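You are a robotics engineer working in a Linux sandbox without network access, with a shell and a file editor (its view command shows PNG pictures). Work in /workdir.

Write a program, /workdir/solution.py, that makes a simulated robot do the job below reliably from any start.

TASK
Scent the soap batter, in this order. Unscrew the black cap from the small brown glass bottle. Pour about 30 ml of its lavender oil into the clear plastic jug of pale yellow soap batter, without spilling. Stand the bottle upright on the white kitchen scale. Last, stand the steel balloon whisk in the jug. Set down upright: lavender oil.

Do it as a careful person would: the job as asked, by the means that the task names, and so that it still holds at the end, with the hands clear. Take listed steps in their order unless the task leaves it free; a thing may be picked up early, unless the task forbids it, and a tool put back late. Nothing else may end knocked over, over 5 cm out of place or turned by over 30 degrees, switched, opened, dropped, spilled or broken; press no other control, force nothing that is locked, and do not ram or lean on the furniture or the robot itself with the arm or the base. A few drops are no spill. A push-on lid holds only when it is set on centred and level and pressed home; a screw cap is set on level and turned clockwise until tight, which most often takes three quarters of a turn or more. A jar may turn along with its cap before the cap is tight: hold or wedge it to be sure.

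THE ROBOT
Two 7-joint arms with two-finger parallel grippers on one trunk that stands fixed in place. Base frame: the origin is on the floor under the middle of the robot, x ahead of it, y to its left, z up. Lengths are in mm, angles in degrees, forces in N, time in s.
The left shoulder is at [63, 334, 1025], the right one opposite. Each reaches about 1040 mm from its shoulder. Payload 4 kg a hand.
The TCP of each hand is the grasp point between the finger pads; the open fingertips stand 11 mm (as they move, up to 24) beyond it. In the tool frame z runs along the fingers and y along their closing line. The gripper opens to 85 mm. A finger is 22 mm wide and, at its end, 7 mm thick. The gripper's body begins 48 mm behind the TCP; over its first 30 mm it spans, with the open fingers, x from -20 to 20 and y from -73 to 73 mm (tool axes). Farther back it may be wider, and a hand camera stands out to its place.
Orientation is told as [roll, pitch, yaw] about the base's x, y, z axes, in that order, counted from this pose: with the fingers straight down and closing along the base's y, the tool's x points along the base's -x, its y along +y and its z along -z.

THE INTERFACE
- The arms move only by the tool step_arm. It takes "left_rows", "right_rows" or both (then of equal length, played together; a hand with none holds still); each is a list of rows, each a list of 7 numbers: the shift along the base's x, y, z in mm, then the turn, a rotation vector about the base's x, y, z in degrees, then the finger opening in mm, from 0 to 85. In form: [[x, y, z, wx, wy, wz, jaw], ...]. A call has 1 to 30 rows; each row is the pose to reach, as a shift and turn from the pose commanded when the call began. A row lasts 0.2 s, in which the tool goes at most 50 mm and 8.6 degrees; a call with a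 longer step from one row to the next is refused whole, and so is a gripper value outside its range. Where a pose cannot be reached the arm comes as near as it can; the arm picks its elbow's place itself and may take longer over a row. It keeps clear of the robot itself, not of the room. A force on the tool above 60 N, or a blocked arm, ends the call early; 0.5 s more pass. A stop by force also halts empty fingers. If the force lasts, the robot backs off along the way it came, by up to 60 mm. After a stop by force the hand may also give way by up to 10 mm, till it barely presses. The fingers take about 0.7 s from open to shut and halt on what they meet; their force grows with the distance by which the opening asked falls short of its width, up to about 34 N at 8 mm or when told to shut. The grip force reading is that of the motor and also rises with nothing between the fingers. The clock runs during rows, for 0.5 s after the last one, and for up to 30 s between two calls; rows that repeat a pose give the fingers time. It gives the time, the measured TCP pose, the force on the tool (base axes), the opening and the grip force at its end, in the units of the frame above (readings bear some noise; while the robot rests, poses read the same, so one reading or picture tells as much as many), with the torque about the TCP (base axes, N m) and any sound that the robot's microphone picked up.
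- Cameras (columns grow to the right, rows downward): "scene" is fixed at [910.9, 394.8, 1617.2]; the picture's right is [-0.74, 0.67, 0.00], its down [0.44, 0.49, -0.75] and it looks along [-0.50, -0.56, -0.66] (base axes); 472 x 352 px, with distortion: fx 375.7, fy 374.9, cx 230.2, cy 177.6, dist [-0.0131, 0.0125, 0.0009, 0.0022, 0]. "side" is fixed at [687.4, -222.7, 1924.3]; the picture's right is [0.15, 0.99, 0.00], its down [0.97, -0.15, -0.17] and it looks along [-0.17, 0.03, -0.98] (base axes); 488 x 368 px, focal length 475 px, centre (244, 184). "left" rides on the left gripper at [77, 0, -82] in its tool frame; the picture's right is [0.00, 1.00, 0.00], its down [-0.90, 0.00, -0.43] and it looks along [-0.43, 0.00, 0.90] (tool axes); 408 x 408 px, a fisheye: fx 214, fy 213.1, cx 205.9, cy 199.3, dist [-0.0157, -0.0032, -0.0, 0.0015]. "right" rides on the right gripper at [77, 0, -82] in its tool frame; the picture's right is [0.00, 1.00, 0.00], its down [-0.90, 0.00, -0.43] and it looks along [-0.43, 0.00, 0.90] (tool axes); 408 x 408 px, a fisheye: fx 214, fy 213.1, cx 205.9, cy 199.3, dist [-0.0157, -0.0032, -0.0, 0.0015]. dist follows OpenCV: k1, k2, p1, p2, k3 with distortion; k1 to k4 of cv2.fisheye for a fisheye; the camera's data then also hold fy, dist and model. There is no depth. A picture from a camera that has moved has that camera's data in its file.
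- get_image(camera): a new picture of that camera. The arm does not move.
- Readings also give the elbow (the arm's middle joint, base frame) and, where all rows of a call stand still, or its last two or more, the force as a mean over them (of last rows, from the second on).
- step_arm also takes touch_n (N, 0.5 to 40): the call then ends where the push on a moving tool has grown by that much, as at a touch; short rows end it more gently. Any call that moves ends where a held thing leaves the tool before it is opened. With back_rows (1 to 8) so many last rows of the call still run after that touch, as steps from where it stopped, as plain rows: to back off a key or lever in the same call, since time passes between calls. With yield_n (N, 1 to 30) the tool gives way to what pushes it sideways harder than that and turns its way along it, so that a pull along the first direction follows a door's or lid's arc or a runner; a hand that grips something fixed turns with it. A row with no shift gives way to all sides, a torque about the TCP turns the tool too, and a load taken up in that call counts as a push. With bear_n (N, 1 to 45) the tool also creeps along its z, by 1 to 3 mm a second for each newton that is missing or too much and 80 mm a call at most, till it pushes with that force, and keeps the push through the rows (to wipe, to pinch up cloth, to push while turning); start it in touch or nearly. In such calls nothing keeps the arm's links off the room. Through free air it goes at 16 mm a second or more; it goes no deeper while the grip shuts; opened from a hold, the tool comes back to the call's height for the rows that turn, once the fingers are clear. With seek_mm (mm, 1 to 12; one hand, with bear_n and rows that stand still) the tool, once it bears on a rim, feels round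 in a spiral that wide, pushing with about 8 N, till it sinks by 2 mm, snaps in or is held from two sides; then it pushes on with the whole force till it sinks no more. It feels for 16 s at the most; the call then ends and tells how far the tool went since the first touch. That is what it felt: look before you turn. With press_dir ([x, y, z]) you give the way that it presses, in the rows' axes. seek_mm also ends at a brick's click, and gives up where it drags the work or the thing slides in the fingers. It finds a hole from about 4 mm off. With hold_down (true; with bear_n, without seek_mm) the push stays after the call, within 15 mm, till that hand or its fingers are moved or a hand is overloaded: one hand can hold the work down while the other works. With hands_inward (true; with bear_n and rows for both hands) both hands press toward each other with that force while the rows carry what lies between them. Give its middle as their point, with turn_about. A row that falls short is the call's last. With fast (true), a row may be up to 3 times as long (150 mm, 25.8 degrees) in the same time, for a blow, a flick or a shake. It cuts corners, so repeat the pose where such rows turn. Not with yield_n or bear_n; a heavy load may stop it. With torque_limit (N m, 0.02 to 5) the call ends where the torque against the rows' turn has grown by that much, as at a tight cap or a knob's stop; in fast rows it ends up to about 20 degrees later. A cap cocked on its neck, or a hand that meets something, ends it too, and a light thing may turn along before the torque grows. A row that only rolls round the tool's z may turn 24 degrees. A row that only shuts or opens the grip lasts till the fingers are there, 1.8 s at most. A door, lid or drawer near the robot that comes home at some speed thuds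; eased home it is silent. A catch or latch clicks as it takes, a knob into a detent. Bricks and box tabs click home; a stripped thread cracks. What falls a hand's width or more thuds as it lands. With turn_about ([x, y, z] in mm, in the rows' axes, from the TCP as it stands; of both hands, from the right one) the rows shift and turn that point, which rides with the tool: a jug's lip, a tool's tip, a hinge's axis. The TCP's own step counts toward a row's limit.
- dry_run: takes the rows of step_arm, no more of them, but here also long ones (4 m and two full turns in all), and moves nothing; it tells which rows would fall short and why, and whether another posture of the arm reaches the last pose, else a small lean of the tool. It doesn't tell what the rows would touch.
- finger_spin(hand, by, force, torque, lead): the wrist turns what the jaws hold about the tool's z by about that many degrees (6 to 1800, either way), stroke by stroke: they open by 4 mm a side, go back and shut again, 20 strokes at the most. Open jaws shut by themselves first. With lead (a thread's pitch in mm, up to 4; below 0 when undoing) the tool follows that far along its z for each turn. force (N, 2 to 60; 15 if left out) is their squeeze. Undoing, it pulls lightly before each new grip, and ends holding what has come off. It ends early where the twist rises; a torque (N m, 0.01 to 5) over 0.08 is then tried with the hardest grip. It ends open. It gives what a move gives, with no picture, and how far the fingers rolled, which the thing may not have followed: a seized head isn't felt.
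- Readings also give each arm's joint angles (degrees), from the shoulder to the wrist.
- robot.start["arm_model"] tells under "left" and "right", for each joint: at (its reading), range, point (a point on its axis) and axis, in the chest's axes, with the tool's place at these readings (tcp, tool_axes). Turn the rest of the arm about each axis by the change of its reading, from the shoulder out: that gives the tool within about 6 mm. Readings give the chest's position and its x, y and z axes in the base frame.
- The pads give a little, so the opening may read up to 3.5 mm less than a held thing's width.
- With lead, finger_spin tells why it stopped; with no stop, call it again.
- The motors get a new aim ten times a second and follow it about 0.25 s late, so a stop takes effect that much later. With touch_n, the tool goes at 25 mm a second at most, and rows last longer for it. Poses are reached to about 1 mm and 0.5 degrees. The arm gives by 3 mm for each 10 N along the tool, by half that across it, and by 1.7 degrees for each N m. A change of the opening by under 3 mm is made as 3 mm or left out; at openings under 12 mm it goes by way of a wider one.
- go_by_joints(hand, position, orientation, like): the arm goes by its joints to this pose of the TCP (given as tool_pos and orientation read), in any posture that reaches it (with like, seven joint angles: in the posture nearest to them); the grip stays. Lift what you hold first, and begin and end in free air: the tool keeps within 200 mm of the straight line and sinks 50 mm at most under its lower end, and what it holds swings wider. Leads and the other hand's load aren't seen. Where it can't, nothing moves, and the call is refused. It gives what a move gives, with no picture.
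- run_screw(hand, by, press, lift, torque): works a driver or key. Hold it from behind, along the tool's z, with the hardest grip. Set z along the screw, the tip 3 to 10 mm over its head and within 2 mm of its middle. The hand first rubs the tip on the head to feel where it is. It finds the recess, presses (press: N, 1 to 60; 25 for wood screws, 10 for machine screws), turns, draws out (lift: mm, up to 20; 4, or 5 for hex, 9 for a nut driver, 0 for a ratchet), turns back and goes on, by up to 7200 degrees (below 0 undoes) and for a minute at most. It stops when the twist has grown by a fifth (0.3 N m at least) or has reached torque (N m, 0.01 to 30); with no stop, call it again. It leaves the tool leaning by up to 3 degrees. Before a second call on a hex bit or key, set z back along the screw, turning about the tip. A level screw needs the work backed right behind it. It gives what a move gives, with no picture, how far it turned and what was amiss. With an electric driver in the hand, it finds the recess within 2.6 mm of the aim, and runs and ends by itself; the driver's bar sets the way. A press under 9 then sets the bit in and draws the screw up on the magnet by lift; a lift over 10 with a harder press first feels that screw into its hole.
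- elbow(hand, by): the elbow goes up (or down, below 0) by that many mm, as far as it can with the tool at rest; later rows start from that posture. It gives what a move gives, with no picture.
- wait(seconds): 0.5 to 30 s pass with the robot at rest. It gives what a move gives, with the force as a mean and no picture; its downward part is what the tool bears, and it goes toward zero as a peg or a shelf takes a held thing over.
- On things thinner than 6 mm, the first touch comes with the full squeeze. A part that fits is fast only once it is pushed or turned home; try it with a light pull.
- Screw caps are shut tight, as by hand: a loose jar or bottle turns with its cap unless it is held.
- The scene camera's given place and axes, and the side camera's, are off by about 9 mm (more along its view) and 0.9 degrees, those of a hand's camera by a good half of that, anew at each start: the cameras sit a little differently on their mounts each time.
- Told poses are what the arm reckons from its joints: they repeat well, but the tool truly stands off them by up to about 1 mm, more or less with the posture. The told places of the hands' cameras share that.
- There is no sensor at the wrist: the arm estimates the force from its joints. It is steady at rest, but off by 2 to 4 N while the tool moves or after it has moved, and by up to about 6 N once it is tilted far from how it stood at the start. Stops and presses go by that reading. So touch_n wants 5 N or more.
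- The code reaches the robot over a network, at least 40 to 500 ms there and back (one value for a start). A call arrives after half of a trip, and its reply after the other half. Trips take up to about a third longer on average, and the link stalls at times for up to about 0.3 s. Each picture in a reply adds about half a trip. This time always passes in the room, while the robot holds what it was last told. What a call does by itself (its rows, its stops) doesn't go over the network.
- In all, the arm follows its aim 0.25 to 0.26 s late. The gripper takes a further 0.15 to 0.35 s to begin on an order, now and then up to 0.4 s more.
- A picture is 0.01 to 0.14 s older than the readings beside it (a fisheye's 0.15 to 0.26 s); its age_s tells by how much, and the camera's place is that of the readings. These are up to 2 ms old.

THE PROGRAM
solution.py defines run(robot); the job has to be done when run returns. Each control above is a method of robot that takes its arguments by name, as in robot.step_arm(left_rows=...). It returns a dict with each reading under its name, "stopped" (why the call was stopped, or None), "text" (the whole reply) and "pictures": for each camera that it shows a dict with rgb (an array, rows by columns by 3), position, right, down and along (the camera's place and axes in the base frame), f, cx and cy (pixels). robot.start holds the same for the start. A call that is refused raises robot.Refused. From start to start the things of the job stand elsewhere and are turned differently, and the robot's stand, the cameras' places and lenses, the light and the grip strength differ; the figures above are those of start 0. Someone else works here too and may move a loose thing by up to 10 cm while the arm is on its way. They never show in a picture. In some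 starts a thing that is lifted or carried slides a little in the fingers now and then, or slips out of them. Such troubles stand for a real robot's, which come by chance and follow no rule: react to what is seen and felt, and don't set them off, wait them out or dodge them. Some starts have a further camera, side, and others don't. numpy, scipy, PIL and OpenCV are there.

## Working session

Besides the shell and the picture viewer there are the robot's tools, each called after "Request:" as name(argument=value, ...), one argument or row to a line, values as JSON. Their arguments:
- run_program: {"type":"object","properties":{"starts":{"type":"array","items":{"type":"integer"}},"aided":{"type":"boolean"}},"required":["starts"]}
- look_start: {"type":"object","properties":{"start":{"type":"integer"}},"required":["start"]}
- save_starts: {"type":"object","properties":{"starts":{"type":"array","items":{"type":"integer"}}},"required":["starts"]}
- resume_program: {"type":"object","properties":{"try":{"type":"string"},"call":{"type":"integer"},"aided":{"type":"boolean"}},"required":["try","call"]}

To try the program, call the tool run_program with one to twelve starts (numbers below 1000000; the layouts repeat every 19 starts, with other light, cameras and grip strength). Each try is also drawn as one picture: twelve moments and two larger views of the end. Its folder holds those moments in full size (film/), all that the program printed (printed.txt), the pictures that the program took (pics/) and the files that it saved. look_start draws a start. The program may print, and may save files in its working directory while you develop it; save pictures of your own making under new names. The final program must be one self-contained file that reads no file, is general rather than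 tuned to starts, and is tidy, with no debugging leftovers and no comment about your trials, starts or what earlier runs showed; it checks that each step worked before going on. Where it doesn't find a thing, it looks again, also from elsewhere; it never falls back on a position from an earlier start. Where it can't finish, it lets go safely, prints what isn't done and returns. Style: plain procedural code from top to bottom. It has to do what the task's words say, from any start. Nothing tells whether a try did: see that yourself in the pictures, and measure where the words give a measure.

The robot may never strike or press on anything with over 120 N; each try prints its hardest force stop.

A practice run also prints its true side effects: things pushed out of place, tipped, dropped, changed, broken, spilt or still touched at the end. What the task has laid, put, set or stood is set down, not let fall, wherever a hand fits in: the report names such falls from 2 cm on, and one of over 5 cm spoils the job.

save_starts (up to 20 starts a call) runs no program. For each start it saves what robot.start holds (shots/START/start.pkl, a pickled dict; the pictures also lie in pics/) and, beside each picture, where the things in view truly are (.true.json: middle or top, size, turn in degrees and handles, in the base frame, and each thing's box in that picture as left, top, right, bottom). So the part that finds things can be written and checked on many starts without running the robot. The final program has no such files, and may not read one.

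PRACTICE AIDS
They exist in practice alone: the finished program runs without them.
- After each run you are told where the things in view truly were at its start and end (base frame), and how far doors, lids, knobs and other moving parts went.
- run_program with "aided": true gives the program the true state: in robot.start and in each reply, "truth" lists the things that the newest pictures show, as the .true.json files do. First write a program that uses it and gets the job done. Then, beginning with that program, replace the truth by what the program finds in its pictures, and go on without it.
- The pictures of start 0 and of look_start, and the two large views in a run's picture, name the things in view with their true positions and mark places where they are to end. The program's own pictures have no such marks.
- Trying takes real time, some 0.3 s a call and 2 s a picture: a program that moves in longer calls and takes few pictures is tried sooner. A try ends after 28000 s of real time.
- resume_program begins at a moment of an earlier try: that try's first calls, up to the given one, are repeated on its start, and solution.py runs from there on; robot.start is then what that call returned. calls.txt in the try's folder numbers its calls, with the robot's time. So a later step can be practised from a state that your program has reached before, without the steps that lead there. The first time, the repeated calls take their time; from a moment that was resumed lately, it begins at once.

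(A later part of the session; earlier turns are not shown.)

```bash
cd /workdir && ls dev runs | head -120 && wc -l dev/p*.py && cat dev/p1_base.py
```

```text
dev:
a.png
b.png
c1.py
cam0.py
data.py
e1.py
e2.py
e3.py
e4.py
e5.py
e6.py
e7.py
ed.py
ev.py
f2.py
fake.py
fk.sh
kin0.py
lib0.py
m1.py
m2.py
m_left0.png
m_left1.png
m_right0.png
m_right1.png
m_scene0.png
m_scene1.png
m_side0.png
m_side1.png
mont.py
old_p1.py
old_p2.py
old_p3.py
p1_base.py
p2_see.py
p2_truth.py
p3_job.py
p8_weigh.py
p9_log.py
truth.py
v1.py
v2.py
v3.py
v4.py
v5.py
weights.py

runs:
002_start0
003_start0
004_start0
005_start0
006_start0
007_start0
008_start0
009_start3
010_start3
011_start1
011_start5
012_start21
012_start23
012_start25
012_start26
012_start27
012_start28
012_start29
012_start30
012_start31
012_start32
012_start33
012_start34
013_start27
013_start32
014_start33
014_start35
014_start36
014_start37
014_start38
014_start39
014_start40
014_start41
014_start42
014_start43
014_start44
014_start45
  358 dev/p1_base.py
  354 dev/p2_see.py
   25 dev/p2_truth.py
  503 dev/p3_job.py
    7 dev/p8_weigh.py
   52 dev/p9_log.py
 1299 total
"""Scent the soap batter: uncap the oil, pour 30 ml, bottle on the scale, whisk in the jug.

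Lengths are in mm and angles in degrees. A pose is a 4 x 4 matrix in the base frame.
`st` is a dict with the robot, its newest readings and the places of the things last seen.
A step that goes wrong raises RuntimeError.
"""
import itertools

import cv2
import numpy as np
from scipy import ndimage, optimize
from scipy.spatial.transform import Rotation

UP = np.array([0.0, 0.0, 1.0])
FINGERS_DOWN = np.diag([-1.0, 1.0, -1.0])
OTHER = {"left": "right", "right": "left"}

# Sizes of the things; heights are counted from the table top.
TABLE = 800.0
BOTTLE_RADIUS, BOTTLE_HEIGHT, NECK_RADIUS = 20.0, 85.0, 10.3
CAP_RADIUS, CAP_HEIGHT, CAP_TOP = 14.3, 15.0, 88.0
JUG_RADIUS, JUG_HEIGHT, JUG_REACH = 54.0, 120.0, 104.0
BATTER_RADIUS, BATTER_HEIGHT = 49.0, 88.0
SCALE_HALF_LENGTH, SCALE_HALF_WIDTH, SCALE_HEIGHT, PAN_OFFSET = 110.0, 85.0, 18.0, 18.0
BUTTON = np.array([-86.0, -55.0, 0.0])
WHISK_LENGTH, BALLOON_RADIUS, HANDLE_RADIUS, WHISK_SLOPE = 206.0, 23.0, 9.0, 4.7


# ---------------------------------------------------------------- geometry

def heading(azimuth):
    return np.array([np.cos(np.radians(azimuth)), np.sin(np.radians(azimuth)), 0.0])


def azimuth_of(vector):
    return np.degrees(np.arctan2(vector[1], vector[0]))


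def angle_apart(a, b):
    return abs((a - b + 180.0) % 360.0 - 180.0)


def turn(vector):
    return Rotation.from_rotvec(np.asarray(vector, float), degrees=True).as_matrix()


def turn_between(a, b):
    return Rotation.from_matrix(b[:3, :3] @ a[:3, :3].T).as_rotvec(degrees=True)


def pose_at(place, axes, point=(0.0, 0.0, 0.0)):
    """The pose with these axes that brings a point of the tool frame to this place."""
    pose = np.eye(4)
    pose[:3, :3] = axes
    pose[:3, 3] = np.asarray(place, float) - axes @ np.asarray(point, float)
    return pose


def shifted(pose, by):
    return pose_at(pose[:3, 3] + by, pose[:3, :3])


def placed(pose, points):
    return np.asarray(points, float) @ pose[:3, :3].T + pose[:3, 3]


def blend(a, b, share):
    return pose_at(a[:3, 3] + share * (b[:3, 3] - a[:3, 3]), turn(share * turn_between(a, b)) @ a[:3, :3])


def facing(azimuth, dip):
    """Tool axes with the fingers toward an azimuth, dipped below level, and the camera on top."""
    z = heading(azimuth) * np.cos(np.radians(dip)) - UP * np.sin(np.radians(dip))
    y = heading(azimuth - 90.0)
    return np.column_stack([np.cross(y, z), y, z])


# ---------------------------------------------------------------- moving

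def tool(st, hand):
    axes = Rotation.from_euler("xyz", st["now"][hand + "_orientation"], degrees=True).as_matrix()
    return pose_at(st["now"][hand + "_tool_pos"], axes @ FINGERS_DOWN)


def joints(st, hand):
    return np.array(st["now"][hand + "_joint angles"], float)


def opening(st, hand):
    return st["now"][hand + "_gripper_width"]


def holds(st, hand, width):
    return st["jaw"][hand] == 0 and width - 5.0 < opening(st, hand) < width + 3.0


def is_near(a, b, mm, degrees):
    return np.linalg.norm(a[:3, 3] - b[:3, 3]) < mm and np.linalg.norm(turn_between(a, b)) < degrees


def rest(st, seconds):
    st["now"].update(st["robot"].wait(seconds=seconds))


def step(st, hand, poses, mm=25.0, degrees=6.0, ease=False, **options):
    """Move through the poses, at most mm and degrees a row. Returns why it stopped early, or None."""
    aims = [st["aim"][hand]]
    for goal in poses:
        begin = aims[-1]
        need = max(np.linalg.norm(goal[:3, 3] - begin[:3, 3]) / mm,
                   np.linalg.norm(turn_between(begin, goal)) / degrees, 1.0)
        shares = np.linspace(0.0, 1.0, int(np.ceil(need * (1.6 if ease else 1.0))) + 1)[1:]
        aims += [blend(begin, goal, (1.0 - np.cos(np.pi * s)) / 2.0 if ease else s) for s in shares]
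    for first in range(0, len(aims) - 1, 30):
        begin, part = aims[first], aims[first + 1:first + 31]
        rows = [[*(aim[:3, 3] - begin[:3, 3]).tolist(), *turn_between(begin, aim).tolist(), st["jaw"][hand]]
                for aim in part]
        reply = st["robot"].step_arm(**{hand + "_rows": rows}, **options)
        st["now"].update(reply)
        followed = not reply["stopped"] and is_near(tool(st, hand), part[-1], 8.0, 4.0)
        st["aim"][hand] = part[-1] if followed else tool(st, hand)
        if not followed:
            return reply["stopped"] or "the arm fell short of its aim"
    return None


def move(st, hand, poses, **options):
    stopped = step(st, hand, poses, **options)
    if stopped:
        raise RuntimeError(stopped)


def set_jaw(st, hand, width):
    st["jaw"][hand] = float(width)
    step(st, hand, [st["aim"][hand]])


def lower_until_touch(st, hand, most):
    """Go straight down until the tool is stopped twice at the same height. Returns whether it was."""
    lowest = shifted(st["aim"][hand], -most * UP)
    touches = [np.inf]
    while len(touches) < 8 and step(st, hand, [lowest], mm=2.5, touch_n=6):
        touches.append(tool(st, hand)[2, 3])
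        if touches[-2] - touches[-1] < 1.5:
            return True
    return False


# ---------------------------------------------------------------- planning

# Balls [x, y, z, radius] in the tool frame that cover the hand behind its fingers.
HAND_BALLS = np.array([
    [0, 52, -55, 19], [0, -52, -55, 19], [0, 52, -80, 19], [0, -52, -80, 19], [0, 0, -72, 24],
    [0, 0, -122, 40], [0, 0, -160, 42], [0, 0, -205, 40], [-41, 0, -102, 16], [-41, 0, -116, 16],
    [80, 0, -102, 21], [54, 30, -157, 20], [54, -30, -157, 20]], float)
FINGER_COUNT = 4
HAND_COUNT = FINGER_COUNT + len(HAND_BALLS)


def forward(st, hand, q):
    """For each row of joint angles: the TCP, the tool's axes, and each joint's point and axis."""
    arm, chest = st["arms"][hand], st["chest"]
    axes, origin = np.tile(chest[:3, :3], (len(q), 1, 1)), np.tile(chest[:3, 3], (len(q), 1))
    points, lines = [], []
    for i in range(7):
        line, point = np.array(arm["axis"][i]) / np.linalg.norm(arm["axis"][i]), np.array(arm["point"][i])
        points.append(axes @ point + origin)
        lines.append(axes @ line)
        skew, angle = np.cross(np.eye(3), line), np.radians(q[:, i] - arm["at"][i])[:, None, None]
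        axes = axes @ (np.eye(3) + np.sin(angle) * skew + (1.0 - np.cos(angle)) * (skew @ skew))
        origin = points[-1] - axes @ point
    return axes @ arm["tcp"] + origin, axes @ np.transpose(arm["tool_axes"]), np.stack(points, 1), np.stack(lines, 1)


def inverse(st, hand, poses, q, rounds):
    """Bring each posture to its pose with least joint motion, as the arm does. Also gives the miss."""
    low, high = np.transpose(st["arms"][hand]["range"])
    for _ in range(rounds):
        tcp, axes, points, lines = forward(st, hand, q)
        twist = Rotation.from_matrix(poses[:, :3, :3] @ axes.transpose(0, 2, 1)).as_rotvec()
        error = np.hstack([(poses[:, :3, 3] - tcp) / 300.0, twist])
        slopes = np.concatenate([np.cross(lines, tcp[:, None] - points) / 300.0, lines], 2)
        normal = slopes.transpose(0, 2, 1) @ slopes + 1e-3 * np.eye(6)
        change = (slopes @ np.linalg.solve(normal, error[..., None]))[..., 0]
        q = np.clip(q + np.degrees(change / np.maximum(1.0, 2.0 * np.abs(change).max(1, keepdims=True))), low, high)
    return q, 300.0 * np.linalg.norm(error, axis=1)


def arm_balls(st, hand, q, jaw):
    """Centres and radii of balls that cover the fingers, the hand and then the links, for each posture."""
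    tcp, axes, points, _ = forward(st, hand, q)
    fingers = [[0, side * (jaw / 2 + out), z, radius] for out, z, radius in ((5, 3, 14), (15, -28, 19)) for side in (1, -1)]
    balls = np.vstack([fingers, HAND_BALLS, [[0, 0, -255, 48]]])
    shoulder, elbow, wrist = points[:, 1], points[:, 3], points[:, 5]
    links = [a + share * (b - a) for a, b in ((wrist, elbow), (elbow, shoulder)) for share in np.arange(5) / 5]
    centres = np.concatenate([balls[:, :3] @ axes.transpose(0, 2, 1) + tcp[:, None], np.stack(links, 1)], 1)
    return centres, np.concatenate([balls[:, 3], np.full(len(links), 60.0)])


def gap_to_block(points, place, azimuth, half_length, half_width, rounding, height):
    """Distance of points from an upright block with rounded corners."""
    offset = points - place
    along = np.maximum(np.abs(offset @ heading(azimuth)) - half_length, 0.0)
    across = np.maximum(np.abs(offset @ heading(azimuth + 90.0)) - half_width, 0.0)
    beside, above = np.hypot(along, across) - rounding, offset[..., 2] - height
    return np.where((beside > 0) & (above > 0), np.hypot(beside, above), np.maximum(beside, above))


def gap_to_clutter(points):
    """Distance of points from the far left corner of the table, which is kept out of: tall things stand there."""
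    return gap_to_block(points, [1000.0, 360.0, TABLE], 0.0, 300.0, 300.0, 0.0, 225.0)


def gap_to_things(st, points, ignore=()):
    """Distance of points from the nearest thing that is known to be on the table."""
    shapes = {"bottle": [(0, 0, BOTTLE_RADIUS, CAP_TOP)], "cap": [(0, 0, CAP_RADIUS, CAP_HEIGHT)],
              "jug": [(0, 0, JUG_RADIUS, JUG_HEIGHT), (JUG_REACH - 18, 0, 18, JUG_HEIGHT)],
              "scale": [(SCALE_HALF_LENGTH, SCALE_HALF_WIDTH, 0, SCALE_HEIGHT + 3)],
              "whisk": [(WHISK_LENGTH / 2 - BALLOON_RADIUS, 0, BALLOON_RADIUS, 2 * BALLOON_RADIUS)]}
    gap = gap_to_clutter(points)
    for name, thing in st["things"].items():
        if name not in ignore:
            for shape in shapes[name]:
                gap = np.minimum(gap, gap_to_block(points, thing["place"], thing["azimuth"], *shape))
    return gap


def clearances(st, hand, q, jaw, ignore=(), hands_meet=False):
    """For each posture the gaps: hand to table and things, links to them, and arm to the robot itself."""
    centres, radii = arm_balls(st, hand, q, jaw)
    room = np.minimum(gap_to_things(st, centres, ignore), centres[..., 2] - TABLE) - radii
    others, other_radii = arm_balls(st, OTHER[hand], joints(st, OTHER[hand])[None], opening(st, OTHER[hand]))
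    squares = (centres ** 2).sum(2)[..., None] + (others[0] ** 2).sum(1) - 2.0 * centres @ others[0].T
    apart = np.sqrt(np.maximum(squares, 0.0)) - radii[:, None] - other_radii
    if hands_meet:
        apart[:, :HAND_COUNT, :HAND_COUNT] = np.inf
    robot = np.minimum(apart.min(2), np.linalg.norm(centres[..., :2] - st["chest"][:2, 3], axis=2) - 50.0 - radii)
    for shoulder in st["shoulders"].values():
        column = gap_to_block(centres[:, :HAND_COUNT + 3], shoulder, 0.0, 0.0, 0.0, 55.0, 55.0)
        robot[:, :HAND_COUNT + 3] = np.minimum(robot[:, :HAND_COUNT + 3], column - radii[:HAND_COUNT + 3])
    return room[:, :HAND_COUNT].min(1), room[:, HAND_COUNT:].min(1), robot.min(1)


def plan(st, hand, paths, costs, jaw, posture=None, seeds=10, **allow):
    """Rank paths (equally long lists of poses) by cost, joint room and clearance.

    The arm begins them in the given posture, or else in any.
    Gives (cost, number of the path, posture at its first pose) for each one the arm can follow, best first.
    """
    if not len(paths):
        return []
    paths = np.array(paths)
    low, high = np.transpose(st["arms"][hand]["range"])
    which = np.repeat(np.arange(len(paths)), seeds if posture is None else 1)
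    q = np.tile(joints(st, hand) if posture is None else posture, (len(which), 1))
    if posture is None:
        fresh = np.arange(len(which)) % seeds > 0
        q[fresh] = st["random"].uniform([-70, 0, -60, 40, -130, -90, -170], [90, 60, 60, 130, 130, 90, 170], (fresh.sum(), 7))
        q = inverse(st, hand, paths[which, 0], q, 22)[0]
    first = q.copy()
    cost = np.asarray(costs, float)[which] + 0.01 * np.abs(q - joints(st, hand)).sum(1)
    worst = np.zeros(len(which))
    for k in range(paths.shape[1]):
        before = q
        q, miss = inverse(st, hand, paths[which, k], q, 6)
        hand_gap, link_gap, robot_gap = clearances(st, hand, q, jaw, **allow)
        joint_room = np.minimum(q - low, high - q)
        elbow_height = forward(st, hand, q)[2][:, 3, 2]
        worst = np.maximum(worst, (np.maximum(35.0 - joint_room, 0.0) ** 2).sum(1) / 30.0
                           + 1.5 * np.maximum(20.0 - hand_gap, 0.0) + 0.3 * np.maximum(80.0 - link_gap, 0.0)
                           + 0.5 * np.maximum(80.0 - robot_gap, 0.0) + 0.05 * np.maximum(1250.0 - elbow_height, 0.0)
                           + np.maximum(np.abs(q - before)[:, :6].max(1) - 25.0, 0.0))
        cost = cost + 0.02 * np.abs(q - before).sum(1)
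        good = (miss < 1.0) & (joint_room.min(1) > 4.0) & (hand_gap > 2.0) & (link_gap > 15.0) & (robot_gap > 20.0)
        which, q, first, cost, worst = which[good], q[good], first[good], cost[good], worst[good]
        if not good.any():
            return []
    order = np.argsort(cost + worst)
    order = order[np.sort(np.unique(which[order], return_index=True)[1])]
    return [(cost[i] + worst[i], which[i], first[i]) for i in order]


def swing_is_clear(st, hand, q):
    """Whether the postures keep the arm off the robot and high over all that is on the table."""
    centres, radii = arm_balls(st, hand, q, opening(st, hand))
    height = (np.minimum(centres[..., 2] - TABLE - st["tallest"], gap_to_clutter(centres)) - radii).min(1) - 25.0
    robot_gap = clearances(st, hand, q, opening(st, hand))[2] - 50.0
    ahead = forward(st, hand, q)[0][:, 0] - 230.0
    return all(gap.min() >= min(0.0, gap[0] - 3.0, gap[-1] - 3.0) for gap in (height, robot_gap, ahead))


def travel(st, hand, goal, posture):
    """Swing the arm by its joints, through free air, to a pose in a chosen posture."""
    low, high = np.transpose(st["arms"][hand]["range"])
    shares = np.linspace(0.0, 1.0, 17)[1:, None]
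    refusals = 0
    for spread in np.linspace(0.0, 90.0, 900):
        begin = joints(st, hand)
        via = np.clip((begin + posture) / 2.0 + st["random"].normal(0.0, spread + 8.0 * refusals, 7), low + 8.0, high - 8.0)
        route = np.vstack([begin, begin + shares * (via - begin), via + shares * (posture - via)])
        if not swing_is_clear(st, hand, route):
            continue
        try:
            follow_route(st, hand, route)
            return move(st, hand, [goal])
        except st["robot"].Refused:
            refusals += 1
            if refusals > 8:
                break
    raise RuntimeError("no free way for the %s arm" % hand)


def follow_route(st, hand, route):
    """Go along a list of postures in legs that are each nearly straight and clear."""
    tcp, axes, _, _ = forward(st, hand, route)
    at = 0
    while at < len(route) - 1:
        for to in range(len(route) - 1, at, -1):
            leg = np.linspace(route[at], route[to], 17)
            stray = forward(st, hand, leg)[0] - np.linspace(tcp[at], tcp[to], 17)
            if np.linalg.norm(stray, axis=1).max() < 70.0 and stray[:, 2].min() > -25.0 and swing_is_clear(st, hand, leg):
                break
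        angles = Rotation.from_matrix(axes[to] @ FINGERS_DOWN).as_euler("xyz", degrees=True)
        reply = st["robot"].go_by_joints(hand=hand, position=tcp[to].tolist(), orientation=angles.tolist(),
                                         like=route[to].tolist())
        st["now"].update(reply)
        st["aim"][hand] = pose_at(tcp[to], axes[to])
        if reply["stopped"] or not is_near(tool(st, hand), st["aim"][hand], 8.0, 4.0):
            st["aim"][hand] = tool(st, hand)
            raise RuntimeError(reply["stopped"] or "the arm fell short of its aim")
        at = to


def go_to_one_of(st, hand, poses):
    """Swing the arm to the handiest of these poses; the earlier ones are preferred."""
    if any(is_near(tool(st, hand), pose, 5.0, 3.0) for pose in poses):
        return
    ranked = plan(st, hand, [[pose] for pose in poses], 2.0 * np.arange(len(poses)), opening(st, hand), seeds=20)
    if not ranked:
        raise RuntimeError("the %s arm cannot reach a place to look from" % hand)
    _, number, posture = ranked[0]
    travel(st, hand, poses[number], posture)


def park(st, hand):
    """Take the hand to its own side of the table, high up, with its camera looking down."""
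    side = np.sign(st["shoulders"][hand][1])
    go_to_one_of(st, hand, [pose_at([430.0, side * y, TABLE + 380.0], facing(0.0, 60.0)) for y in (480.0, 600.0)])


def rise_clear(st, hand):
    """Lift an empty hand straight up, then on toward its shoulder until it is over all that is on the table."""
    low = shifted(st["aim"][hand], 40.0 * UP)
    inward = st["shoulders"][hand] - low[:3, 3]
    nearer = np.clip(np.hypot(*inward[:2]) - 620.0, 0.0, 70.0) * heading(azimuth_of(inward))
    step(st, hand, [low, shifted(low, max(TABLE + st["tallest"] + 80.0 - low[2, 3], 0.0) * UP + nearer)])
```

```bash
cd /workdir && cat dev/p2_see.py
```

```text
# ---------------------------------------------------------------- pictures

# A finger's outline in the tool frame, as its hand's camera sees it with the jaws wide open.
FINGER_OUTLINE = np.array([[11, 49.5, -2], [11, 49.5, 11], [11, 42.5, 11], [-11, 42.5, 11], [-11, 42.5, -22]])


def pixels_of(view, rays):
    """Rows and columns at which a fisheye camera shows points given in its own frame."""
    x, y, z = np.moveaxis(rays, -1, 0)
    off_axis = np.hypot(x, y) + 1e-9
    angle = np.minimum(np.arctan2(off_axis, z), 1.6)
    spread = angle * np.polyval([*view["dist"][::-1], 1.0], angle ** 2) / off_axis
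    return np.stack([view["fy"] * y * spread + view["cy"], view["f"] * x * spread + view["cx"]])


def sample(view, layer, points):
    """The values of a layer of the picture at points of the base frame; NaN where they are hidden."""
    pixels = pixels_of(view, placed(np.linalg.inv(view["pose"]), points))
    return ndimage.map_coordinates(view[layer], pixels, order=1, cval=np.nan)


def mean_seen(values):
    """The mean over the last axis; it shrinks toward zero when over a third of the values is hidden."""
    return np.nansum(values, -1) / np.maximum(np.isfinite(values).sum(-1), 0.67 * values.shape[-1])


def grid(centre, reach, spacing):
    lines = [c + s * np.arange(-round(r / s), round(r / s) + 1) for c, r, s in zip(centre, reach, spacing)]
    return np.stack(np.meshgrid(*lines), -1).reshape(-1, len(lines))


def best_of(score, guesses, spacing, rounds=4):
    """The guess with the best score, refined on ever finer grids round it, and that score."""
    spacing = np.asarray(spacing, float)
    for _ in range(rounds + 1):
        scores = np.concatenate([score(part) for part in np.array_split(guesses, len(guesses) // 3000 + 1)])
        best = guesses[scores.argmax()]
        guesses = grid(best, 1.5 * spacing, np.maximum(spacing / 2.0, 1e-6))
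        spacing = spacing / 2.0
    return best, scores.max()


def hidden_pixels(st, view, hand):
    """Where the picture shows the robot's own arms, or nothing."""
    rows, columns = np.indices(view["rgb"].shape[:2])
    hidden = (np.hypot(columns - view["cx"], rows - view["cy"]) > 1.07 * view["f"]).astype(np.uint8)
    other = OTHER[hand]
    centres, radii = arm_balls(st, other, joints(st, other)[None], opening(st, other))
    rays = placed(np.linalg.inv(view["pose"]), centres[0])
    sizes = 1.2 * view["f"] * np.arcsin(np.minimum(radii / np.linalg.norm(rays, axis=1), 1.0))
    for (row, column), size, ray in zip(pixels_of(view, rays).T, sizes, rays):
        if ray[2] > 0:
            cv2.circle(hidden, (int(column), int(row)), int(size), 1, -1)
    y = opening(st, hand) / 2.0
    z = 25.0 - 13.0 * (y / 42.5) ** 2
    half = np.array([[-13, y - 2, z - 40], [-13, y - 2, z], [13, y - 2, z], [13, y + 9, z], [13, y + 16, z - 15],
                     [13, y + 16, z - 36], [20, y + 36, z - 40], [20, 90, -65], [-20, 60, -90]])
    outline = pixels_of(view, placed(np.linalg.inv(st["mounts"][hand]), np.vstack([half[::-1], half * [1, -1, 1]])))
    return cv2.fillPoly(hidden, [outline[::-1].T.round().astype(np.int32)], 1) > 0


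def develop(st, picture, hand):
    """Add to a picture its camera's pose and layers of brightness and tint, counted from the table's white."""
    view = dict(picture, pose=tool(st, hand) @ st["mounts"][hand])
    rgb = cv2.GaussianBlur(picture["rgb"].astype(np.float32), (0, 0), 0.6) / st["white"][hand]
    rgb[hidden_pixels(st, view, hand)] = np.nan
    rgb /= np.nanpercentile(rgb.max(2), 90)
    red, green, blue = np.moveaxis(np.log(rgb + 0.06), 2, 0)
    view.update(light=rgb.max(2), brown=red - blue, red=red - green, green=green - 0.7 * red - 0.3 * blue,
                yellow=green - blue - 1.5 * np.abs(red - green))
    view["yellow"][(picture["rgb"].min(2) > 245) | (rgb.min(2) > 1.08)] = np.nan  # glare hides the tint
    return view


def look(st, hand):
    return develop(st, st["robot"].get_image(camera=hand)["pictures"][hand], hand)


def calibrate(st, hand, picture):
    """Learn from a picture of the open fingers over the table how the camera sits and how it tints white.

    Returns whether the fingers stood out well enough.
    """
    colours = cv2.blur(picture["rgb"], (5, 5)).reshape(-1, 3)
    colours = colours[colours.max(1) < 250].astype(float)
    white = np.median(colours[colours[:, 2] >= np.percentile(colours[:, 2], 90)], axis=0)
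    st["white"][hand] = (white / white.mean()).astype(np.float32)
    rgb = cv2.GaussianBlur(picture["rgb"] / white, (0, 0), 0.8)
    shade = np.minimum(rgb.max(2) + 1.5 * (rgb[..., 0] - rgb[..., 2]), 1.0)

    axes = np.column_stack([picture["right"], picture["down"], picture["along"]])
    told = np.linalg.inv(tool(st, hand)) @ pose_at(picture["position"], Rotation.from_matrix(axes).as_matrix())
    points, inward = [], []
    for side in (1.0, -1.0):
        corners = placed(np.linalg.inv(told), FINGER_OUTLINE * [1.0, side, 1.0])
        for a, b in zip(corners[:-1], corners[1:]):
            points += list(np.linspace(a, b, 9)[1:-1])
            inward += [side * np.cross(b, a) / np.linalg.norm(np.cross(b, a))] * 7
    probes = np.array(points) + 0.8 * np.array([-1.0, 1.0])[:, None, None] * np.array(inward)

    def outline_contrast(guesses):
        rays = (probes - guesses[:, None, None, :3]) @ turn(guesses[:, 3:] * UP)[:, None]
        values = ndimage.map_coordinates(shade, pixels_of(picture, rays), order=1)
        return (values[:, 0] - values[:, 1]).mean(1)

    spacing = [1.5, 1.5, 1.5, 1.0]
    error, match = best_of(outline_contrast, grid(np.zeros(4), [15.0, 15.0, 21.0, 1.0], spacing), spacing)
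    st["mounts"][hand] = told @ pose_at(error[:3], turn(error[3] * UP))
    return match > 0.22


# ---------------------------------------------------------------- what the things look like
# Each score takes guesses [x, y, azimuth] and gives about 1 where the picture shows the thing, 0 where not.

def probe(view, layer, guesses, points):
    """A layer's values at points [along, across, height] of a thing, for each guess."""
    return sample(view, layer, points @ turn(-guesses[:, 2:] * UP) + (guesses * [1.0, 1.0, 0.0] + TABLE * UP)[:, None])


def contrast(view, layer, guesses, low, high, full):
    """By how much a layer is higher at each of some points than at its partner, from -1 to 1."""
    return np.tanh(1.5 * (probe(view, layer, guesses, high) - probe(view, layer, guesses, low)) / full)


def ring(radius, height, angles=range(0, 360, 20)):
    return np.array([radius * heading(angle) + height * UP for angle in angles])


def bottle_score(view, guesses):
    """A dark top, the cap or the mouth, over a dark red shoulder."""
    eye = view["pose"][:3, 3]
    guesses = np.column_stack([guesses[:, :2], azimuth_of((guesses - eye).T)])
    margin = 0.006 * (eye[2] - TABLE)

    def edge(radius, height, angles):
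        inner, outer = (probe(view, "light", guesses, ring(radius + out, height, angles)) for out in (-margin, margin))
        step = np.log((outer + 0.1) / (inner + 0.1))
        return mean_seen(np.tanh(2.0 * np.maximum(step, -0.7 * step)))

    top = np.maximum(*[0.45 * edge(radius, height, range(-90, 91, 15)) + 0.15 * edge(radius, height - 8.0, (-100, -90, 90, 100))
                       for radius, height in ((CAP_RADIUS, CAP_TOP), (NECK_RADIUS, BOTTLE_HEIGHT))])
    outline = top + 0.4 * edge(BOTTLE_RADIUS, 58.0, (-120, -105, -90, -75, 75, 90, 105, 120))
    shoulder = ring(17.0, 65.0, range(110, 251, 20))
    body = np.vstack([shoulder, ring(8.0, BOTTLE_HEIGHT, range(0, 360, 60)), ring(NECK_RADIUS, 76.0, (150, 210))])
    dark = np.clip(3.5 - 5.0 * probe(view, "light", guesses, body), 0.0, 1.0)
    red = np.tanh(mean_seen(probe(view, "red", guesses, shoulder)) / 0.12)
    return outline * mean_seen(dark) ** 2 * (0.3 + 0.7 * red)


def batter_score(view, guesses):
    yellow = probe(view, "yellow", guesses, np.vstack([ring(radius, BATTER_HEIGHT, range(0, 360, 30)) for radius in (22.0, 44.0)]))
    return np.maximum(mean_seen(np.tanh(yellow / 0.12)), 0.0)


def jug_score(view, guesses):
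    """The batter's outline, a disc drawn out toward the spout, save where it also shows through the wall."""
    angles = np.concatenate([np.arange(-135.0, 136.0, 10.0), np.arange(145.0, 216.0, 5.0)])
    radii = BATTER_RADIUS + 14.0 * np.maximum(1.0 - angle_apart(angles, 180.0) / 48.0, 0.0) ** 2
    inner, outer = ((radii + out)[:, None] * ring(1.0, 0.0, angles) + BATTER_HEIGHT * UP for out in (-3.0, 3.0))
    edge = contrast(view, "yellow", guesses, outer, inner, 0.25)
    to_eye = view["pose"][:3, 3] - guesses * [1.0, 1.0, 0.0] - (TABLE + BATTER_HEIGHT) * UP
    outward = ring(1.0, -0.25, angles) @ turn(-guesses[:, 2:] * UP)
    weights = np.where((outward * to_eye[:, None]).sum(2) > BATTER_RADIUS, 0.1, 1.0)
    return mean_seen(edge * weights) / weights.mean(1) * batter_score(view, guesses)


def button_score(view, guesses):
    rim = contrast(view, "light", guesses, ring(6.0, 21.0, range(0, 360, 45)), ring(14.0, SCALE_HEIGHT, range(0, 360, 45)), 0.4)
    return np.maximum(mean_seen(rim), 0.0)


def scale_score(view, guesses):
    """From the place of its black button on: a pale green display in a white plate, the maker's name beyond."""
    def patch(along, across):
        return np.array([[a, b, SCALE_HEIGHT] for a in along for b in across]) - BUTTON

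    across = np.arange(-20.0, 21.0, 8.0)
    display = patch((-90.0, -78.0), across)
    greener = mean_seen(contrast(view, "green", guesses, patch((-104.0, -62.0), across), display, 0.04))
    pale = mean_seen(np.clip(2.5 - 10.0 * probe(view, "green", guesses, np.vstack([display, ring(6.0, 21.0)])), 0.0, 1.0))
    name = mean_seen(contrast(view, "light", guesses, patch((91.0, 91.0), 0.8 * across), patch((82.0, 100.0), 0.8 * across), 0.12))
    plate = np.vstack([patch((-50.0, 10.0, 70.0), (-65.0, 0.0, 65.0)), patch((-103.0, -65.0), (-55.0, -20.0, 20.0, 55.0))])
    white = np.clip(6.0 * probe(view, "light", guesses, plate) - 8.0 * np.abs(probe(view, "brown", guesses, plate)) - 2.5, 0.0, 1.0)
    return button_score(view, guesses) * greener * pale * (0.6 + 0.4 * name) * mean_seen(white) ** 2


def whisk_points(along, across):
    """Points beside the axis of the lying whisk, counted from its middle toward the balloon."""
    along, across = np.broadcast_arrays(np.asarray(along, float), across)
    height = BALLOON_RADIUS - (WHISK_LENGTH / 2 - BALLOON_RADIUS - along) * np.sin(np.radians(WHISK_SLOPE))
    return np.column_stack([along, across, height])


def steel_contrast(view, guesses, inner, outer):
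    """How much greyer or darker some points are than the bare ground beside them."""
    greyer = probe(view, "brown", guesses, outer) - probe(view, "brown", guesses, inner)
    ground = probe(view, "light", guesses, outer)
    darker = 1.0 - probe(view, "light", guesses, inner) / (ground + 0.01)
    return np.tanh(3.0 * (np.maximum(greyer, 0.0) + np.maximum(darker, 0.0))) * np.clip(5.0 * ground - 1.5, 0.0, 1.0)


def thin_steel_score(view, guesses):
    return mean_seen(steel_contrast(view, guesses, ring(0.0, 16.0, range(0, 360, 45)), ring(24.0, 16.0, range(0, 360, 45))))


def whisk_score(view, guesses):
    """A slim handle and a widening balloon with bare ground all round."""
    handle, balloon, width = np.arange(-95.0, -5.0, 14.0), np.array([15.0, 35.0, 55.0, 70.0, 85.0]), np.array([6.0, 13.0, 19.0, 22.0, 21.0])
    slim = np.minimum(*[steel_contrast(view, guesses, whisk_points(handle, 5.5 * side), whisk_points(handle, 17.0 * side)) for side in (1, -1)])
    wires = np.minimum(*[sum(steel_contrast(view, guesses, whisk_points(balloon, share * side * width), whisk_points(balloon, side * (width + 12.0)))
                             for share in (0.2, 0.5, 0.8)) / 3.0 for side in (1, -1)])
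    across = np.array([-4.0, 0.0, 4.0])
    butt = steel_contrast(view, guesses, whisk_points(-98.0, across), whisk_points(-112.0, across))
    tip = steel_contrast(view, guesses, whisk_points(97.0, across), whisk_points(114.0, across))
    ground = probe(view, "light", guesses, whisk_points([-116, -85, -45, -5, 35, 80, 118, 80, 35, -5, -45, -85],
                                                        [0, 24, 24, 24, 30, 38, 0, -38, -30, -24, -24, -24]))
    even = 1.0 - mean_seen(np.clip(5.0 * np.abs(ground - np.roll(ground, 1, 1)) - 0.3, 0.0, 1.0))
    return mean_seen(slim) * np.sqrt(mean_seen(wires)) * (0.2 + 0.6 * mean_seen(butt) + 0.2 * mean_seen(tip)) * even


def standing_whisk_score(view, jug):
    """How well a dark handle shows anywhere round the jug's rim, rising from its floor."""
    ways = np.array([facing(azimuth, lean)[:, 0] for azimuth in range(0, 360, 4) for lean in range(16, 40, 2)])[:, None]
    points = jug["place"] + BALLOON_RADIUS * UP + np.arange(115.0, 176.0, 10.0)[:, None] * ways
    sides = np.cross(points - view["pose"][:3, 3], ways)
    sides /= np.linalg.norm(sides, axis=2, keepdims=True)
    darker = np.minimum(*[1.0 - sample(view, "light", points + 5.0 * side) / sample(view, "light", points + 17.0 * side)
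                          for side in (sides, -sides)])
    return mean_seen(np.tanh(3.0 * darker)).max()


# ---------------------------------------------------------------- finding things

# For each thing: a quick hint, how many of its best places to try, the score, and the steps in mm and degrees.
MATCHERS = {"bottle": (bottle_score, 5, bottle_score, 4.0, 0.0), "jug": (batter_score, 120, jug_score, 4.0, 10.0),
            "scale": (button_score, 100, scale_score, 4.0, 4.0), "whisk": (thin_steel_score, 400, whisk_score, 6.0, 6.0)}
SURE_MATCH = {"bottle": 0.45, "jug": 0.3, "scale": 0.52, "whisk": 0.42}
TABLE_MIDDLE, TABLE_REACH = np.array([600.0, -100.0, TABLE]), 520.0


def best_match(st, view, name, near, reach, ruled_out=()):
    """Where within reach of a place, and at its height, a picture looks most like a thing; and the score there."""
    hint, keep, score, spacing, turning = MATCHERS[name]
    view = dict(view, pose=shifted(view["pose"], (TABLE - near[2]) * UP))
    mark = BUTTON if name == "scale" else np.zeros(3)
    reach += np.linalg.norm(mark)
    spacing = min(spacing, reach / 12.0)
    places = grid([near[0], near[1], 0.0], [reach, reach, 0.0], [spacing, spacing, 1.0])
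    free = np.isfinite(probe(view, "light", places, ring(0.0, 50.0, [0]))[:, 0]) & (places[:, 0] > 230.0)
    if name == "whisk":  # the dark edge of another thing looks much like it
        free &= gap_to_things(st, places + TABLE * UP, ignore=("whisk", "cap")) > 22.0
    for place in ruled_out:
        free &= np.linalg.norm(places[:, :2] - place[:2], axis=1) > 40.0 + np.linalg.norm(mark)
    if not free.any():
        return None, 0.0
    hints = np.concatenate([hint(view, part) for part in np.array_split(places[free], free.sum() // 3000 + 1)])
    turns = np.arange(0.0, 360.0, turning or 360.0)[:, None] * UP
    guesses = (places[free][np.argsort(-hints)[:keep], None] + turns).reshape(-1, 3)
    (x, y, azimuth), match = best_of(lambda part: score(view, part), guesses, [spacing, spacing, turning])
    return {"place": np.array([x, y, near[2]]) - turn(azimuth * UP) @ mark, "azimuth": azimuth}, match


def viewpoint(st, hand, place, azimuth, distance, height):
    """The tool's pose that has its camera look toward an azimuth at a place, from a distance and a height."""
    dip = np.degrees(np.arctan2(height, distance)) - 15.0
    return pose_at(place - distance * heading(azimuth) + height * UP, facing(azimuth, dip), st["mounts"][hand][:3, 3])


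def look_closely(st, hand, name, place):
    """Look down on a place, anew from elsewhere if need be, and note the thing there. Returns whether it is."""
    for _ in range(3):
        ahead = azimuth_of(place - st["shoulders"][hand])
        poses = [viewpoint(st, hand, place, ahead + swerve, distance, 300.0)
                 for swerve in range(-60, 61, 30) for distance in (55.0, 140.0)]
        poses = [pose for pose in poses if not is_near(tool(st, hand), pose, 50.0, 45.0)]
        ranked = plan(st, hand, [[pose] for pose in poses], np.zeros(len(poses)), 85.0, seeds=20)
        if not ranked:
            return False
        travel(st, hand, poses[ranked[0][1]], ranked[0][2])
        thing, match = best_match(st, look(st, hand), name, place, 140.0)
        if match > SURE_MATCH[name]:
            if np.linalg.norm(thing["place"] - place) < 45.0:
                st["things"][name] = thing
                return True
            place = thing["place"]
    return False


def find(st, hand, name):
    """Look for a thing where it was last seen, and else over the whole table from one lookout after another."""
    if st["jaw"][OTHER[hand]] > 0:
        park(st, OTHER[hand])
    if st["jaw"][hand] < 85.0:
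        set_jaw(st, hand, 85.0)
    if name in st["things"] and look_closely(st, hand, name, st["things"][name]["place"]):
        return
    side, ruled_out = np.sign(st["shoulders"][hand][1]), []
    for x, y in ((400.0, 230.0), (420.0, 0.0), (620.0, 200.0), (400.0, 460.0)):
        go_to_one_of(st, hand, [pose_at([x, TABLE_MIDDLE[1] + side * y, TABLE + 350.0], facing(0.0, 62.0))])
        thing, match = best_match(st, look(st, hand), name, TABLE_MIDDLE, TABLE_REACH, ruled_out)
        if match > 0.6 * SURE_MATCH[name]:
            if look_closely(st, hand, name, thing["place"]):
                return
            ruled_out.append(thing["place"])
    raise RuntimeError("the %s was not found" % name)


def see_again(st, hand, name, leeway):
    """The place and azimuth of a thing in a new picture; it has to be near where it was."""
    place = st["things"][name]["place"]
    thing, match = best_match(st, look(st, hand), name, place, leeway + 12.0)
    if match < 0.7 * SURE_MATCH[name] or np.linalg.norm(thing["place"] - place) > leeway:
        raise RuntimeError("the %s is not seen where it was" % name)
    return thing


def is_in_place(st, hand, name):
    """Have the free hand look from its side at the thing under the other hand; a new place is noted."""
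    place = st["things"][name]["place"]
    across = -90.0 * np.sign(st["shoulders"][hand][1])
    centres, radii = arm_balls(st, OTHER[hand], joints(st, OTHER[hand])[None], 0.0)
    poses = []
    for swerve, distance in itertools.product((0.0, -25.0, 25.0, -50.0, 50.0, -75.0, 75.0), (270.0, 350.0, 440.0)):
        pose = viewpoint(st, hand, place, across + swerve, distance, 380.0)
        sight_line = np.linspace((pose @ st["mounts"][hand])[:3, 3], place, 16)[:-3, None]
        if (np.linalg.norm(sight_line - centres, axis=2) - radii).min() > 25.0:
            poses.append(pose)
    go_to_one_of(st, hand, poses)
    seen = see_again(st, hand, name, 130.0)["place"]
    if np.linalg.norm(seen - place) < 18.0:
        return True
    st["things"][name]["place"] = seen
    return False


def unevenness(view, points):
    """About 0 where the picture shows one bare surface at all these points, and up to 1 where it does not."""
    return np.fmin(np.ptp(sample(view, "light", points)) + np.ptp(sample(view, "brown", points)), 1.0)


def survey(st):
    """Get to know both hand cameras, then find the things that the arms must keep clear of."""
    for hand in OTHER:
        side = np.sign(st["shoulders"][hand][1])
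        set_jaw(st, hand, 85.0)
        for x, y in ((560.0, 210.0), (600.0, 150.0), (520.0, 270.0)):
            go_to_one_of(st, hand, [pose_at([x, side * y, TABLE + 250.0], facing(0.0, 60.0))])
            if calibrate(st, hand, st["robot"].get_image(camera=hand)["pictures"][hand]):
                break
    find(st, "left", "scale")
    find(st, "right", "jug")
    find(st, "right", "whisk")
```

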